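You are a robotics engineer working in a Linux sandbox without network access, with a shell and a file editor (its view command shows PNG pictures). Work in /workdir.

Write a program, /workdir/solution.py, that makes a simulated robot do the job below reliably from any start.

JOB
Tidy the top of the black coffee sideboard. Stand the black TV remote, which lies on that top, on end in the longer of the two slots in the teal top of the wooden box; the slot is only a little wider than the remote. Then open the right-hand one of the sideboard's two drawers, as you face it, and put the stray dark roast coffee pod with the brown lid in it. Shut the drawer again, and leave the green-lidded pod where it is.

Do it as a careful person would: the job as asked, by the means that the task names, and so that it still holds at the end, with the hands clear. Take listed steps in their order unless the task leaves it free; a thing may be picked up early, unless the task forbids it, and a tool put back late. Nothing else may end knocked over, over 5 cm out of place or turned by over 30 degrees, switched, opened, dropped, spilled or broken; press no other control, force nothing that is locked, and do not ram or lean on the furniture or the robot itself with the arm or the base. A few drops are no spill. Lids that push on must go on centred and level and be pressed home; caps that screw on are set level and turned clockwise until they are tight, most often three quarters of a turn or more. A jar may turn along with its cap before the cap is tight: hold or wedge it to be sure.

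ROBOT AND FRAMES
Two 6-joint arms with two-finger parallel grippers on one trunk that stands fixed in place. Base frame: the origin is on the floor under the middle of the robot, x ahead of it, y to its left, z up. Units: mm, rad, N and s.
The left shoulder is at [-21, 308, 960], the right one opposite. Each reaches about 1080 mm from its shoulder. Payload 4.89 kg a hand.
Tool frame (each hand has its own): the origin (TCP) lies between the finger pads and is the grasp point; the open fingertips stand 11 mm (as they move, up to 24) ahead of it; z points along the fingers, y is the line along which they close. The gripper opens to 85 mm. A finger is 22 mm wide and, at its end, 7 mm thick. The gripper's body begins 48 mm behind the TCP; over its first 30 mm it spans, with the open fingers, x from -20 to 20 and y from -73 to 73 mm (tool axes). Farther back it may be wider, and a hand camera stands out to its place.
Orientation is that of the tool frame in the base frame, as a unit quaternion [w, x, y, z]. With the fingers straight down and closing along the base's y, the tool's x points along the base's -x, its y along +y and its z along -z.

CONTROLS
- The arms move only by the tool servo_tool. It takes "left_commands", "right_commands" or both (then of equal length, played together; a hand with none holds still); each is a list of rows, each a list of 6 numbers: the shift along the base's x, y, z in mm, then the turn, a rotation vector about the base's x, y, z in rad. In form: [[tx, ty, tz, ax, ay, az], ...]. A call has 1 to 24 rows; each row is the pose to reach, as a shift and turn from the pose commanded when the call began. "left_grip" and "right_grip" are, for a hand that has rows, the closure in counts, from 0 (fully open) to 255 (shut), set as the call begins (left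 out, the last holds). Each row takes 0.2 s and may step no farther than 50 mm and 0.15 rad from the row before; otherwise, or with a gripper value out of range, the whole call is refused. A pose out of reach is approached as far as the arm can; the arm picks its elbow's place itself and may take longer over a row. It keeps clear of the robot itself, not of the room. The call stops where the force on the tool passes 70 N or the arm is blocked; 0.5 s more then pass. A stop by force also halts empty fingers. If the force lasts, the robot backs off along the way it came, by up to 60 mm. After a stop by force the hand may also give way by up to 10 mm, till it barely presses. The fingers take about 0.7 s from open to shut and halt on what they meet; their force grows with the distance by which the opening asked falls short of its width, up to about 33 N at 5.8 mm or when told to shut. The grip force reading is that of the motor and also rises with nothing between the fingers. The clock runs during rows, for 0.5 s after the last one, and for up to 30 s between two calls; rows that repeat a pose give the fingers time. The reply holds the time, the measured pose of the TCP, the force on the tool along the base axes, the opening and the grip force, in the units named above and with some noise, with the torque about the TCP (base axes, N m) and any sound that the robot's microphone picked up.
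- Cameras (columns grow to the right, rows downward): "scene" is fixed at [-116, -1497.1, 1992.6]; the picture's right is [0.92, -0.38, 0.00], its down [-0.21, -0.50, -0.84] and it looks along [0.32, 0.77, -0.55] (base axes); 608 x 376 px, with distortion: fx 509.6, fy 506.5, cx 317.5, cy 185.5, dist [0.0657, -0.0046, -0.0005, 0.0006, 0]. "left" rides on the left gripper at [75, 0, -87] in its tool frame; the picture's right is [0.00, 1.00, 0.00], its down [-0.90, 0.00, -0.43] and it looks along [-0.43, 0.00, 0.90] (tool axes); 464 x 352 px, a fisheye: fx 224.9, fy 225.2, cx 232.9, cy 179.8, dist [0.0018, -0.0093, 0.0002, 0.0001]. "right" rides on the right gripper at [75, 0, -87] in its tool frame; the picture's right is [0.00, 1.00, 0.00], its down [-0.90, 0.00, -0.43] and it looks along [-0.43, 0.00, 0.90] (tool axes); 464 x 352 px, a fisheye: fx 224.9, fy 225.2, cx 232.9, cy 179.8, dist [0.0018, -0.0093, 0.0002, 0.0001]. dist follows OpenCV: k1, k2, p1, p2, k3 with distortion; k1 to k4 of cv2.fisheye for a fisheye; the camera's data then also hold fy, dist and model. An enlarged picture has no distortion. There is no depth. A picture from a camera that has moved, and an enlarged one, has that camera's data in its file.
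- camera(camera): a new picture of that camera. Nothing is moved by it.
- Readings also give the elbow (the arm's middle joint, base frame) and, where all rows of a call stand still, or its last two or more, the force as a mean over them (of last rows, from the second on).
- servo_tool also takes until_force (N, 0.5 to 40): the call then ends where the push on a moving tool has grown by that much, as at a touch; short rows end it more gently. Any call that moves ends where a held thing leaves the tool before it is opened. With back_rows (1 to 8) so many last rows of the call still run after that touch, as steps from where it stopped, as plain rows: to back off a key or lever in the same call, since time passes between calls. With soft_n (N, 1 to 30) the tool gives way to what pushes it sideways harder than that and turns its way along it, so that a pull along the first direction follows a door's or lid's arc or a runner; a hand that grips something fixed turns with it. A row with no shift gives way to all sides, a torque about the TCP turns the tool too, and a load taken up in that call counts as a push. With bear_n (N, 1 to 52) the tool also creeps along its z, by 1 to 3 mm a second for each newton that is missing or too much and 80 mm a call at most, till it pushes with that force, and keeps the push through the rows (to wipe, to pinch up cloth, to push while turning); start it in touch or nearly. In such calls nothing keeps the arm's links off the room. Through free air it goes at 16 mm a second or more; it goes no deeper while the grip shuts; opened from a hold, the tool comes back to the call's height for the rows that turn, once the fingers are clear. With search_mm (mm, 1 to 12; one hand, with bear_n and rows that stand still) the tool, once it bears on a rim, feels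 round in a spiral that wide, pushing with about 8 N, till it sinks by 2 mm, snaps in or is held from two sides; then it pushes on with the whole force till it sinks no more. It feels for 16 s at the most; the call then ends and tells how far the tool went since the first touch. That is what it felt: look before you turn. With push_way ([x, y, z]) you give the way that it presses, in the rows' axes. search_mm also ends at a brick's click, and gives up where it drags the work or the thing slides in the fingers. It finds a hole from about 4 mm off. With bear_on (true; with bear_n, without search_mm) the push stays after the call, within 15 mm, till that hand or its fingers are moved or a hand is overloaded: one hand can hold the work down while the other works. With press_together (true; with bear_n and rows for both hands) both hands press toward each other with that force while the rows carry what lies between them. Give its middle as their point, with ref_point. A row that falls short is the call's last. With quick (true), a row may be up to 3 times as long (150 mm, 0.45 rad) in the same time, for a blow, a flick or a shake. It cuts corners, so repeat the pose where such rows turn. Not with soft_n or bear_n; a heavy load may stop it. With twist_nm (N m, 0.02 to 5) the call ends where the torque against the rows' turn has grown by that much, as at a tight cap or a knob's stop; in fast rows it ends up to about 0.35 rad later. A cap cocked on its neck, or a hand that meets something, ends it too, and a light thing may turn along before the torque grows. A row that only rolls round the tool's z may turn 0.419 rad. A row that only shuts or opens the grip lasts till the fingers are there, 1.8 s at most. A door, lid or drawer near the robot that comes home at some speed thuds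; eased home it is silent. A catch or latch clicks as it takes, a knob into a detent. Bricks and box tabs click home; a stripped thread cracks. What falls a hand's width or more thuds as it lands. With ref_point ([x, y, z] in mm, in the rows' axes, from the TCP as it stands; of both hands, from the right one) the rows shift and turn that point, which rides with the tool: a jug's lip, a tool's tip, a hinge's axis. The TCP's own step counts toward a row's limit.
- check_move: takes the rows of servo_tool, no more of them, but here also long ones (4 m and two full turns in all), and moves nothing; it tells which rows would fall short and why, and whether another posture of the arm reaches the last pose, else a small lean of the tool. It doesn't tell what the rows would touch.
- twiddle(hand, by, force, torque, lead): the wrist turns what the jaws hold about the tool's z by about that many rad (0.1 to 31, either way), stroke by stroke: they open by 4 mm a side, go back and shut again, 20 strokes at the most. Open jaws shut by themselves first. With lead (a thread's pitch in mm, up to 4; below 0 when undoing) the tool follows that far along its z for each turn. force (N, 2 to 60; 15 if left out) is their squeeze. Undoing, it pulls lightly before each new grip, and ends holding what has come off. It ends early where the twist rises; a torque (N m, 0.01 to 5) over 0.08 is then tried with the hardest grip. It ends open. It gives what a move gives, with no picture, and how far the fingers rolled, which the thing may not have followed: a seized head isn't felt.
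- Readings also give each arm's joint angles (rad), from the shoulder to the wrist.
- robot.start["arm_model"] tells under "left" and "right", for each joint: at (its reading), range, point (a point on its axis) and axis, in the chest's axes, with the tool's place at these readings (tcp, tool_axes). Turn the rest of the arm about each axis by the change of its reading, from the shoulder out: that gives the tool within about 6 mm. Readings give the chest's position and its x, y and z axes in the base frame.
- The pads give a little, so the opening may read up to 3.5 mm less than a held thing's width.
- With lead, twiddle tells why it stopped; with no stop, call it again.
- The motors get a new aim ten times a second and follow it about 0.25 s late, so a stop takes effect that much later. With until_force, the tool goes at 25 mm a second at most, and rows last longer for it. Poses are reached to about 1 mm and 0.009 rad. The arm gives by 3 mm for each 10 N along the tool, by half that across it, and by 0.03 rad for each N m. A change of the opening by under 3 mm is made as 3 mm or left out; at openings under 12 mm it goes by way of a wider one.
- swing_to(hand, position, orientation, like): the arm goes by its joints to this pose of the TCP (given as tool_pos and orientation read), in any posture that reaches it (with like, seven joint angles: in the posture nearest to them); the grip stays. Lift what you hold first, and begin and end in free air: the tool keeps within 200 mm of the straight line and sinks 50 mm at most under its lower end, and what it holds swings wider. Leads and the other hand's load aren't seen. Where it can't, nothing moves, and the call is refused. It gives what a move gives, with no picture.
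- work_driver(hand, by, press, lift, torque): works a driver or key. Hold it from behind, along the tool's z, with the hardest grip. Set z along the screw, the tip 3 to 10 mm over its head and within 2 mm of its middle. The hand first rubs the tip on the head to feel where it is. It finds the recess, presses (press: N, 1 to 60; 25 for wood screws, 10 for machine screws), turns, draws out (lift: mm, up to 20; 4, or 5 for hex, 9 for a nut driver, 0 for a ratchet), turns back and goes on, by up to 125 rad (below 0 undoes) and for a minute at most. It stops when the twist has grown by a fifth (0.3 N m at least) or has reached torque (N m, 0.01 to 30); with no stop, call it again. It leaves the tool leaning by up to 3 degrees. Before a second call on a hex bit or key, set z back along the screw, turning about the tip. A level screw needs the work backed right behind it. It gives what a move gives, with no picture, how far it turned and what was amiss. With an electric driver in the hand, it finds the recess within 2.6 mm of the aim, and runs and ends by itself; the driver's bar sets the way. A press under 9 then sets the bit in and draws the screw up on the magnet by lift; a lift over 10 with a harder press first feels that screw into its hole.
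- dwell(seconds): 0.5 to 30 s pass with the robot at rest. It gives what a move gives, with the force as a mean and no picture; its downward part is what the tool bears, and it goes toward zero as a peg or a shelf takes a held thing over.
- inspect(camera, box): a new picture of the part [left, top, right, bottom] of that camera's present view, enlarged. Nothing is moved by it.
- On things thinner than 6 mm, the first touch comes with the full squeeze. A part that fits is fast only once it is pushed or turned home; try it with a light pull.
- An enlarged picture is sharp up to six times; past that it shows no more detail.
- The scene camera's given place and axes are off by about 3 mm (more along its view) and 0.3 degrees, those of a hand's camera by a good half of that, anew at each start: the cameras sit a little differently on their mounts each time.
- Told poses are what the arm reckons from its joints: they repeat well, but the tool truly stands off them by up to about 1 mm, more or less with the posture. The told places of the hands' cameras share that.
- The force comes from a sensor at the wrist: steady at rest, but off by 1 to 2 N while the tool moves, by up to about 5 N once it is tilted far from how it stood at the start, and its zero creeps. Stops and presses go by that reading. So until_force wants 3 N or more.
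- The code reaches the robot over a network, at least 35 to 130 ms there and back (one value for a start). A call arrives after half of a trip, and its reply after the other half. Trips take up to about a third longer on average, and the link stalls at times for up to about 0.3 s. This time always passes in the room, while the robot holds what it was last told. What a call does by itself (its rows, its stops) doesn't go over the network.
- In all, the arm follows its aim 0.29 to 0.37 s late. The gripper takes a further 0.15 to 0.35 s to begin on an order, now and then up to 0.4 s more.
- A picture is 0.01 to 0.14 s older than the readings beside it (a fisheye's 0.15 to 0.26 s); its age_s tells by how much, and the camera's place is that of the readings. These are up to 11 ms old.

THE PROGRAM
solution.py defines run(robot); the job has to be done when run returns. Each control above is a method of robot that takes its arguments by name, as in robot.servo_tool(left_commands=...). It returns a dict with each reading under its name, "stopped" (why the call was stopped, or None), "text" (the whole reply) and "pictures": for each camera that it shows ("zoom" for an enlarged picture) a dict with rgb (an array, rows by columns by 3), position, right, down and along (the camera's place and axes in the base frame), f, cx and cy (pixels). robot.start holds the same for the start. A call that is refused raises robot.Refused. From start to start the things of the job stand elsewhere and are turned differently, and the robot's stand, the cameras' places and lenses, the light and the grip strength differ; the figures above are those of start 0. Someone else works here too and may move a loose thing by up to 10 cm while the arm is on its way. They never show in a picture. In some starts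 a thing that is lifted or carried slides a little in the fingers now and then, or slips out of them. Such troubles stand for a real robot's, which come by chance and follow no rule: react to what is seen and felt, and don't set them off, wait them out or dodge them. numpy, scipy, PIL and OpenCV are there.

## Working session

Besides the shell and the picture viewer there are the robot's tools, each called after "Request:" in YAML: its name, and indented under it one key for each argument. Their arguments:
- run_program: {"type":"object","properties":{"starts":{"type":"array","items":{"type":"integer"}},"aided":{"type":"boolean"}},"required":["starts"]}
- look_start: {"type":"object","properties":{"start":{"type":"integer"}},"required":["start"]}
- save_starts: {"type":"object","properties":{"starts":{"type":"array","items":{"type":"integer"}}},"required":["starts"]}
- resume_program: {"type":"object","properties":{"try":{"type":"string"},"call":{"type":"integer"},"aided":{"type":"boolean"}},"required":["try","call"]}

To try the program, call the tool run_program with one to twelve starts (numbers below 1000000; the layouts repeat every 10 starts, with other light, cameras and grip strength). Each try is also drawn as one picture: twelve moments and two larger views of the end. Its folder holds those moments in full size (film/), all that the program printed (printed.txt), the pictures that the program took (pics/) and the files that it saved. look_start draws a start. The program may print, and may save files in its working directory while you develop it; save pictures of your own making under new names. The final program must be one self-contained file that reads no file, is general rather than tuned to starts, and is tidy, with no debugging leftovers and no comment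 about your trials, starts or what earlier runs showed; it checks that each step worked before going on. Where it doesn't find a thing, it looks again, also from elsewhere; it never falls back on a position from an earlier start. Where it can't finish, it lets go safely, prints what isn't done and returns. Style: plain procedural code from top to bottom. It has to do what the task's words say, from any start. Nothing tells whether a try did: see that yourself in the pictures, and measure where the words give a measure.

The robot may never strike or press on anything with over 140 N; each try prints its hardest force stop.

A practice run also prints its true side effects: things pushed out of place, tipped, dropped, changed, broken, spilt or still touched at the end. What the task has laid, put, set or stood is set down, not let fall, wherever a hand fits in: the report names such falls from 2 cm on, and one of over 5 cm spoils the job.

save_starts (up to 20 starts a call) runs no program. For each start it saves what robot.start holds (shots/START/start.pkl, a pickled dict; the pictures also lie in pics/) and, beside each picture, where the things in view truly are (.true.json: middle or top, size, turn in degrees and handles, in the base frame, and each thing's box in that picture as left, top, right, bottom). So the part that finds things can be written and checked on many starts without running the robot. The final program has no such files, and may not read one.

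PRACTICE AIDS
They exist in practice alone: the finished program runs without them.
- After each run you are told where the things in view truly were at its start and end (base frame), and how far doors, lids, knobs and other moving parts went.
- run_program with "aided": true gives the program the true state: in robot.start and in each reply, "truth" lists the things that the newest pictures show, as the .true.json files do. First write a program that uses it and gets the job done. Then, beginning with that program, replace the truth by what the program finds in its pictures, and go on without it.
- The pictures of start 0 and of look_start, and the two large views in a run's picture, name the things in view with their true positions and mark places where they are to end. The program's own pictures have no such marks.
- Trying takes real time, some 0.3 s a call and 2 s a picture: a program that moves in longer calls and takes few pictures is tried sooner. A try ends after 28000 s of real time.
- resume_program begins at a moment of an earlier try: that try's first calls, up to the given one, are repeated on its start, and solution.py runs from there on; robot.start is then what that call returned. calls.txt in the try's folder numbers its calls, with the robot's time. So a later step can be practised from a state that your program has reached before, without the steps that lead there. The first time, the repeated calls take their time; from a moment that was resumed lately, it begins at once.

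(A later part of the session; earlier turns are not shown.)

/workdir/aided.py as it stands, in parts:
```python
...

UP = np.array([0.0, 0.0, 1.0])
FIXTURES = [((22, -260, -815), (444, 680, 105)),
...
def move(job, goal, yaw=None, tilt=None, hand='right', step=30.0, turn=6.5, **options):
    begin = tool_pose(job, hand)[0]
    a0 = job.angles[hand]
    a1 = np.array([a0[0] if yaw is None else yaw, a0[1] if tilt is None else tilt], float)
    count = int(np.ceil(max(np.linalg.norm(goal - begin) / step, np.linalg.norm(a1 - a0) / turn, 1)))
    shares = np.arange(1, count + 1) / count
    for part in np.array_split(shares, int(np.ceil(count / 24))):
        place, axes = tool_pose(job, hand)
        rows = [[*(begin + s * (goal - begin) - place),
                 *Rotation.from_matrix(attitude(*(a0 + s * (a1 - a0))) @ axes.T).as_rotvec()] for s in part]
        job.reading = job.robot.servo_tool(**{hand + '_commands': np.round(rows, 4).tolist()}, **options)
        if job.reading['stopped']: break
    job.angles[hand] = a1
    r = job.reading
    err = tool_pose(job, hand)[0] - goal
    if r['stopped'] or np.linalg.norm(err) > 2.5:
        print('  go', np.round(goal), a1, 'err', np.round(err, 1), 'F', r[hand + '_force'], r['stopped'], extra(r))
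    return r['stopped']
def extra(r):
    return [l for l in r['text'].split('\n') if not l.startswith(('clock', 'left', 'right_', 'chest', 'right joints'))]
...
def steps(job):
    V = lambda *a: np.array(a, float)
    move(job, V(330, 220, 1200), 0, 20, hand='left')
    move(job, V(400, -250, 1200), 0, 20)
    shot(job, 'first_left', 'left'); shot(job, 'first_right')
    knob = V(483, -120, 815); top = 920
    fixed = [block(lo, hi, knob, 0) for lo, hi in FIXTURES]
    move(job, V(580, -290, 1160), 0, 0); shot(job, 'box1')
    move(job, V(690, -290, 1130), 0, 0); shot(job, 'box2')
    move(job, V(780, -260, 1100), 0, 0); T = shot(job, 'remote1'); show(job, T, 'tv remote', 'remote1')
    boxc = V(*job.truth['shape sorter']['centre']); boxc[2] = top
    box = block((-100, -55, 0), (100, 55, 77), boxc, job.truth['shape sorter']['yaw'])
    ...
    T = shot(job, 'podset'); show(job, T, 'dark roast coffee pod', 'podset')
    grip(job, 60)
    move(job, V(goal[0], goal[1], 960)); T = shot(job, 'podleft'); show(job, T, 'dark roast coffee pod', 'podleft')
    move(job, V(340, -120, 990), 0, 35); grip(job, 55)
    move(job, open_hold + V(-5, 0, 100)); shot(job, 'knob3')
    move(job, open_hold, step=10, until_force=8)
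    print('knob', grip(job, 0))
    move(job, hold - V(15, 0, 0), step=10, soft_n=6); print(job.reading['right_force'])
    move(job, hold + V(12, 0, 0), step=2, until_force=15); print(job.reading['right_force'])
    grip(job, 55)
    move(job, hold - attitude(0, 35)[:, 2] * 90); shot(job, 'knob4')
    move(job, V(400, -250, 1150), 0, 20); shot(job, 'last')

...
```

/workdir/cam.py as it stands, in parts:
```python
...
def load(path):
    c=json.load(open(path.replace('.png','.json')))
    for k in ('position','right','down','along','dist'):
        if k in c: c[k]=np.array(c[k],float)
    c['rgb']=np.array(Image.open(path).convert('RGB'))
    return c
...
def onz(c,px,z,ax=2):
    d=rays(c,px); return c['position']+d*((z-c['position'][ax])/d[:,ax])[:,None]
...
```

```bash
cd /workdir; ls runs runs/005_start2 runs/005_start2/film; head -12 runs/005_start2/printed.txt | cut -c1-200; python3 - <<'E'
import pickle
L=pickle.load(open('runs/005_start2/log.pkl','rb'))
for l in L: print(l['tag'],l['reading']['right_elbow'],l['reading']['right_joint angles'],l['reading']['left_elbow'] if l['tag'].startswith('first') else '')
E
```

```text
runs:
002_start1
003_start0
004_start1
005_start2

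runs/005_start2:
calls.txt
film
film.png
log.pkl
pics
printed.txt
solution.py

runs/005_start2/film:
00_0s.png
01_15s.png
02_28s.png
03_41s.png
04_54s.png
05_65s.png
06_70s.png
07_84s.png
08_97s.png
09_112s.png
10_126s.png
11_136s.png
remote1 [848.0, -202.0, 928.0] 109.0 0 in tool [-68.  58. 171.] open 85.1 t 10.4
plan 30.4 -161.0 -10 35 [ 813. -214.  945.] 90
remote2 [848.0, -202.0, 928.0] 109.0 0 in tool [ 17.   0. 122.] open 70.4 t 20.0
remote3 [848.0, -202.0, 928.0] 109.0 0 in tool [28. -0. 53.] open 70.4 t 21.5
grip 46.0 42.3 [0.0, 0.4, -0.1]
held0 [848.0, -202.0, 929.0] 109.0 0 in tool [35.  1. 22.] open 46.0 t 25.8
held1 [848.0, -202.0, 1039.0] 109.0 0 in tool [34. -0. 23.] open 46.0 t 27.6
held2 [702.0, -255.0, 1039.0] -90.0 0 in tool [35. -0. 23.] open 46.0 t 35.8
held3 [657.0, -261.0, 1086.0] -90.0 45 in tool [35. -0. 22.] open 46.0 t 38.2
held4 [629.0, -262.0, 1101.0] -90.0 90 in tool [35. -0. 23.] open 46.0 t 40.5
  go [ 613. -261. 1039.] [ 0. 80.] err [-0.1  0.2 10.7] F [-1.0, -1.3, -2.8] stopped in row 13 (right hand): the force on the tool changed by as much as was asked; the commanded pose now lies on the r
seated [629.0, -261.0, 1012.0] -90.0 90 in tool [35. -0. 23.] open 46.0 t 48.5
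first_left [-142.0, -440.9, 1333.0] [0.138, -0.499, 0.0, 1.915, 1.763, 1.62, 0.126] [-169.0, 486.1, 1312.1]
first_right [-142.0, -440.9, 1333.0] [0.138, -0.499, 0.0, 1.915, 1.763, 1.62, 0.126] [-169.0, 486.1, 1312.1]
box1 [87.0, -412.9, 1384.0] [-0.012, 0.063, 0.0, 1.463, 1.527, 1.562, -0.01] 
box2 [198.1, -413.9, 1362.0] [-0.005, 0.33, 0.0, 1.215, 1.543, 1.573, -0.003] 
remote1 [293.9, -404.0, 1314.8] [0.037, 0.585, 0.0, 0.918, 1.503, 1.573, 0.04] 
remote2 [297.9, -394.1, 1310.8] [0.082, 0.599, 0.0, 1.084, 1.843, 1.529, 2.897] 
remote3 [308.1, -393.0, 1304.1] [0.082, 0.628, 0.0, 1.22, 2.021, 1.529, 2.897] 
held0 [317.1, -392.1, 1298.1] [0.08, 0.653, 0.0, 1.258, 2.079, 1.527, 2.887] 
held0z [317.1, -392.1, 1298.1] [0.08, 0.653, 0.0, 1.258, 2.079, 1.527, 2.887] 
held1 [297.0, -394.1, 1312.0] [0.08, 0.595, 0.0, 1.061, 1.82, 1.529, 2.896] 
held2 [297.0, -403.1, 1312.9] [0.042, 0.592, 0.0, 0.983, 1.403, 1.562, 0.044] 
held3 [85.2, -412.0, 1384.0] [0.054, 0.061, 0.0, 1.819, 2.492, 1.604, 0.045] 
held4 [112.1, -408.9, 1381.9] [0.077, 0.124, 0.0, 2.309, 3.826, 1.649, 0.01] 
held4z [112.1, -408.9, 1381.9] [0.077, 0.124, 0.0, 2.309, 3.826, 1.649, 0.01] 
held4l [112.1, -408.9, 1381.9] [0.077, 0.124, 0.0, 2.309, 3.826, 1.649, 0.01] 
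seated [218.1, -400.1, 1354.0] [0.08, 0.384, 0.0, 2.365, 4.152, 1.651, 0.01] 
stood [170.0, -402.0, 1369.9] [0.096, 0.264, 0.0, 2.51, 4.168, 1.667, 0.014] 
knob1 [103.1, -384.1, 1381.1] [0.567, 0.131, 0.0, 2.454, 3.112, 1.885, 0.482] 
knob2 [179.9, -344.2, 1361.1] [0.513, 0.34, 0.0, 2.424, 3.318, 1.855, 0.433] 
drawer [39.9, -421.0, 1385.0] [0.396, -0.045, 0.0, 1.908, 1.864, 1.569, 0.394] 
pod1 [76.0, -408.9, 1384.8] [0.239, 0.044, 0.0, 1.662, 1.702, 1.574, 0.237] 
pod2 [118.1, -403.0, 1381.0] [0.168, 0.141, 0.0, 1.688, 1.765, 1.41, 1.213] 
podheld0 [139.1, -399.9, 1377.1] [0.166, 0.192, 0.0, 1.824, 1.963, 1.405, 1.21] 
podheld1 [127.9, -400.9, 1379.0] [0.169, 0.166, 0.0, 1.754, 1.857, 1.412, 1.204] 
podheld2 [57.0, -413.8, 1385.1] [0.426, 0.0, 0.0, 2.108, 1.95, 1.508, 0.421] 
podset [139.2, -377.1, 1375.0] [0.419, 0.213, 0.0, 2.251, 2.302, 1.496, 0.412] 
podleft [41.0, -420.9, 1384.9] [0.426, -0.04, 0.0, 2.063, 1.866, 1.506, 0.421] 
knob3 [12.1, -469.0, 1378.9] [0.894, -0.161, 0.0, 2.599, 2.848, 2.033, 0.801] 
knob4 [111.8, -378.9, 1380.0] [0.56, 0.155, 0.0, 2.447, 3.133, 1.883, 0.478] 
last [-147.0, -441.1, 1330.8] [0.136, -0.51, 0.0, 2.047, 1.885, 1.618, 0.129] 
```

View /workdir/runs/005_start2/film.png

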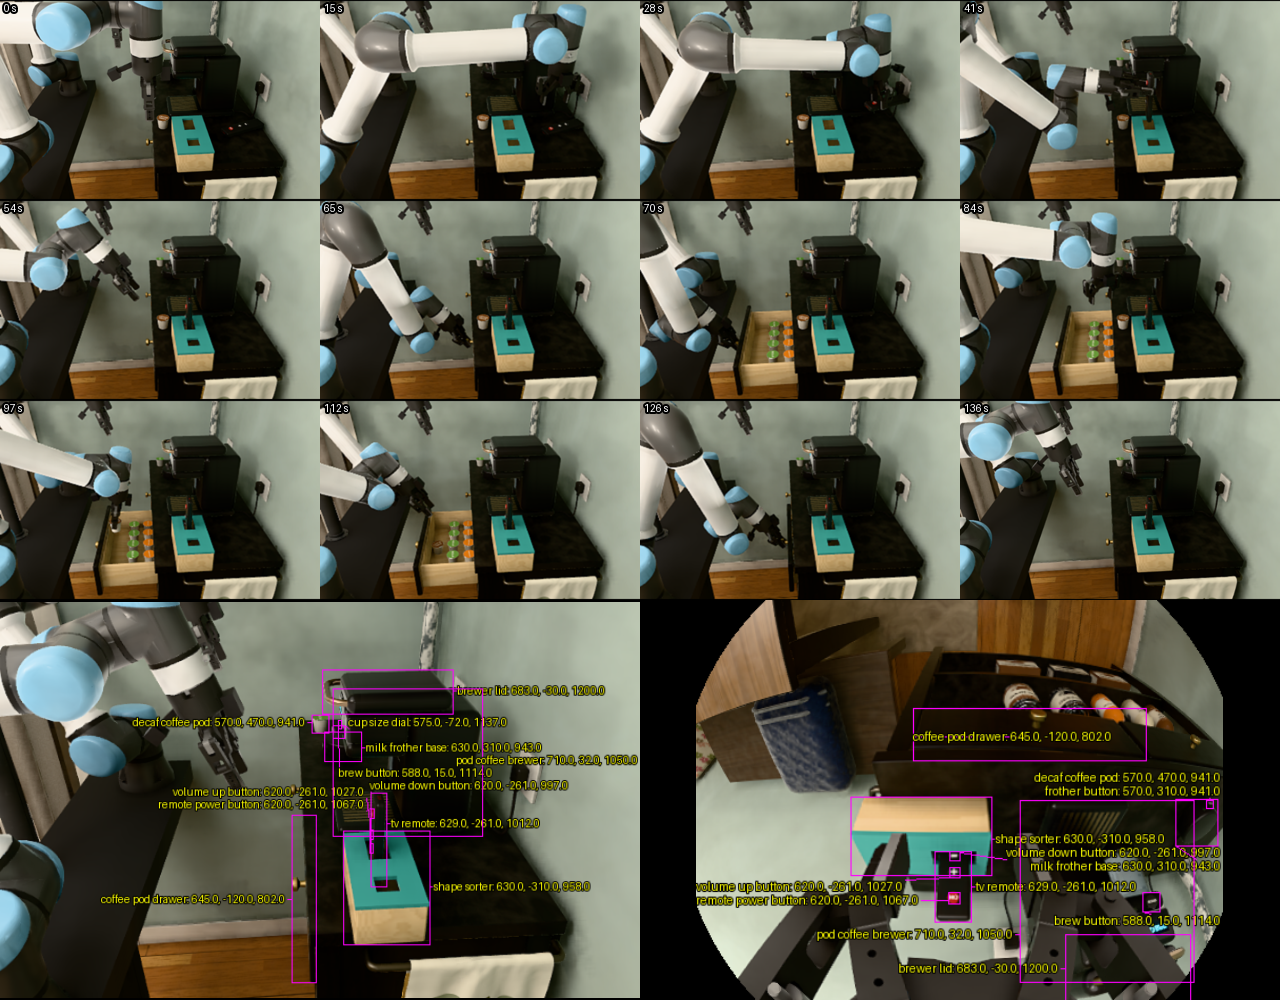

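```bash
cd /workdir; python3 - <<'E'
from cam import *
np.set_printoptions(precision=0,suppress=True)
s=load('runs/003_start0/pics/020_scene.png')
print('skirting',onz(s,[[265,277],[280,274],[155,306]],0))
print('curtain hem',onz(s,[[150,310],[110,316],[70,330]],20))
import pickle
L=pickle.load(open('runs/005_start2/log.pkl','rb'))
D={l['tag']:l for l in L}
def sheet(tags,n,out,g=.7):
    ims=[cv2.copyMakeBorder(D[t]['pic']['rgb'],0,0,0,0,0) for t in tags]
    h=max(i.shape[0] for i in ims); w=max(i.shape[1] for i in ims)
    im=np.zeros((h*((len(ims)+n-1)//n),w*n,3),np.uint8)
    for k,i in enumerate(ims): im[k//n*h:k//n*h+i.shape[0],k%n*w:k%n*w+i.shape[1]]=i
    Image.fromarray((255*(im/255)**g).astype(np.uint8)).save(out)
sheet(['first_left','first_right','remote1','remote2','held0','held2','held3','held4','held4l','pod1','podheld1','podheld2'],4,'pics/a.png',.85)
print(D['held0z']['pic']['rgb'].shape,D['held0z']['pic']['f'])
E
```

```text
skirting [[ 422.  564.    0.]
 [ 507.  555.    0.]
 [-170.  579.    0.]]
curtain hem [[-196.  540.   20.]
 [-384.  578.   20.]
 [-565.  560.   20.]]
(464, 464, 3) 296.7
```

View /workdir/pics/a.png

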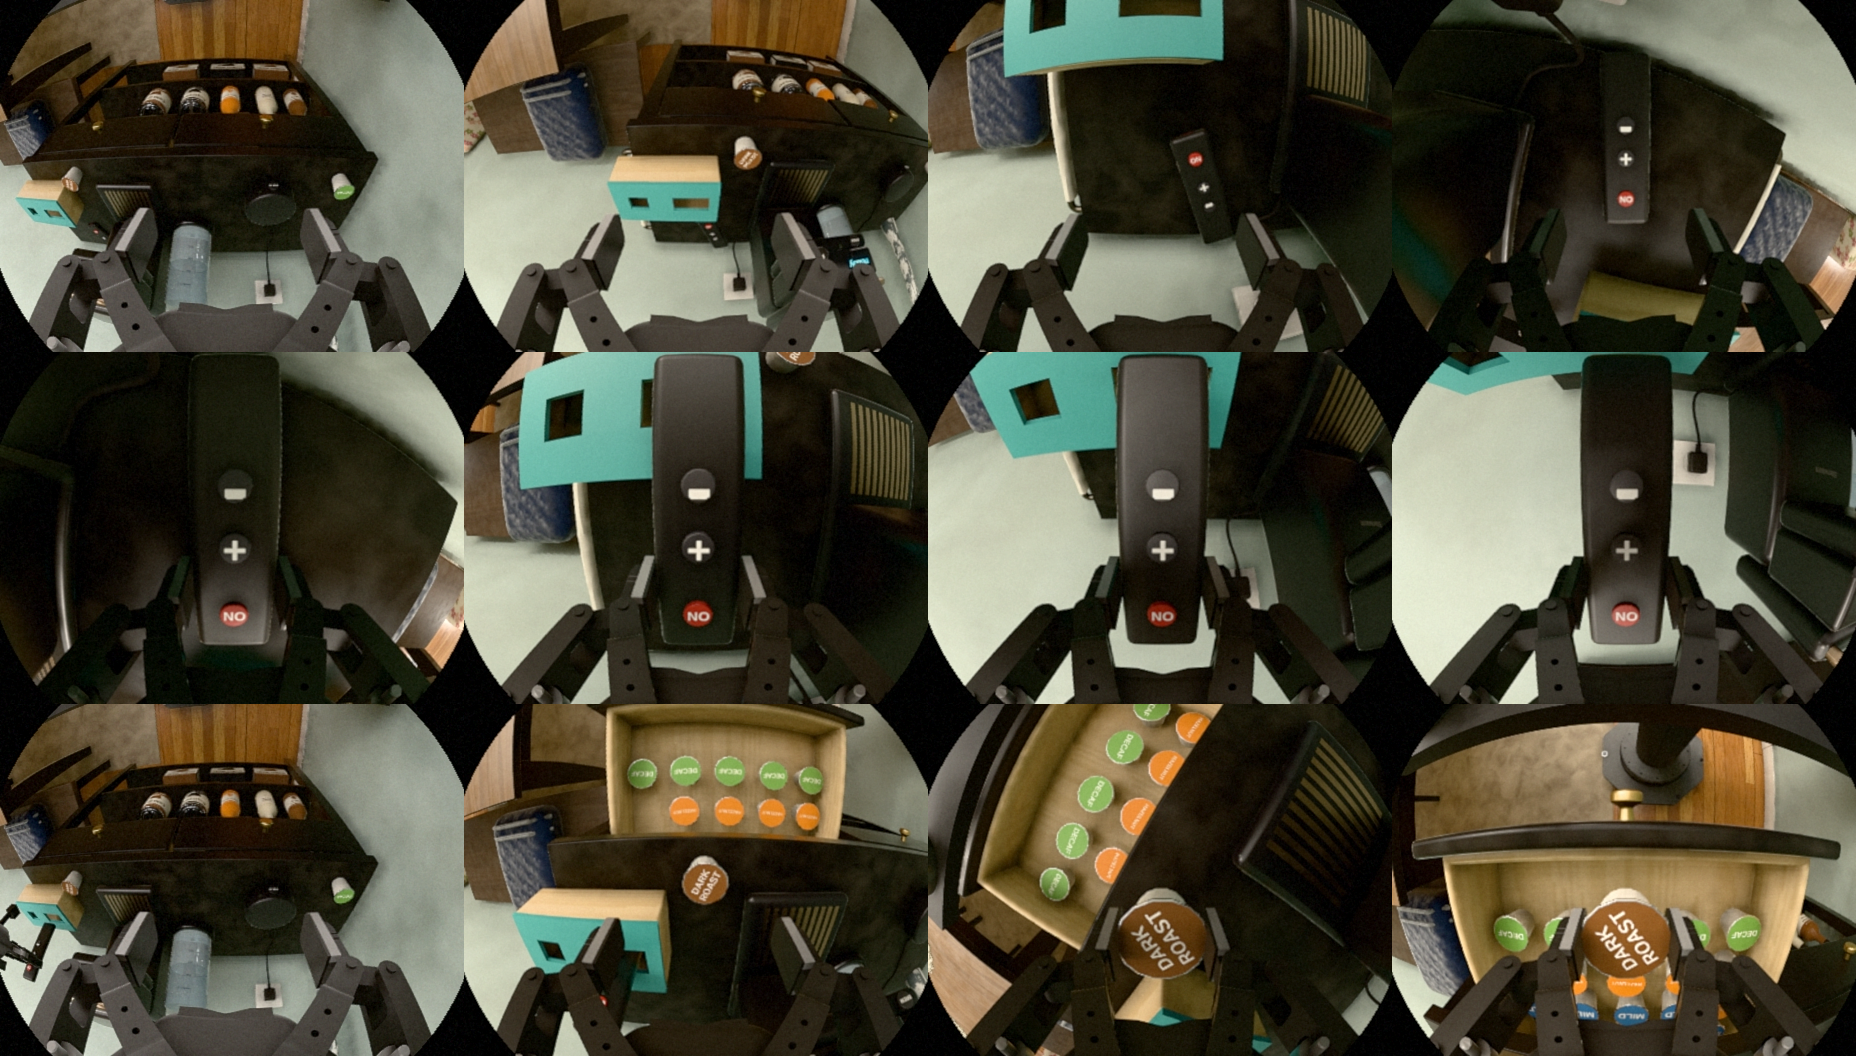

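```bash
cd /workdir; python3 - <<'E'
s=open('aided.py').read()
s=s.replace("move(job, V(330, 220, 1200), 0, 20, hand='left')","move(job, V(410, 190, 1200), 0, 0, hand='left')")
s=s.replace("move(job, V(400, -250, 1200), 0, 20)","move(job, V(410, -250, 1200), 0, 0)")
s=s.replace("move(job, hold + V(12, 0, 0), step=2, until_force=15)","move(job, hold + V(15, 0, 0), step=1, until_force=15)")
s=s.replace("r['stopped'], extra(r))","bool(r['stopped']), [l[:60] for l in extra(r)])")
s=s.replace("UP = np.array","import builtins\nOUT=open('out.txt','w')\ndef print(*a): builtins.print(*a,file=OUT,flush=True)\nUP = np.array",1)
s=s.replace("V(400, -250, 1150), 0, 20)","V(450, -250, 1150), 0, 10)")
open('aided.py','w').write(s)
E
cp aided.py solution.py
```

```text
(no output)
```

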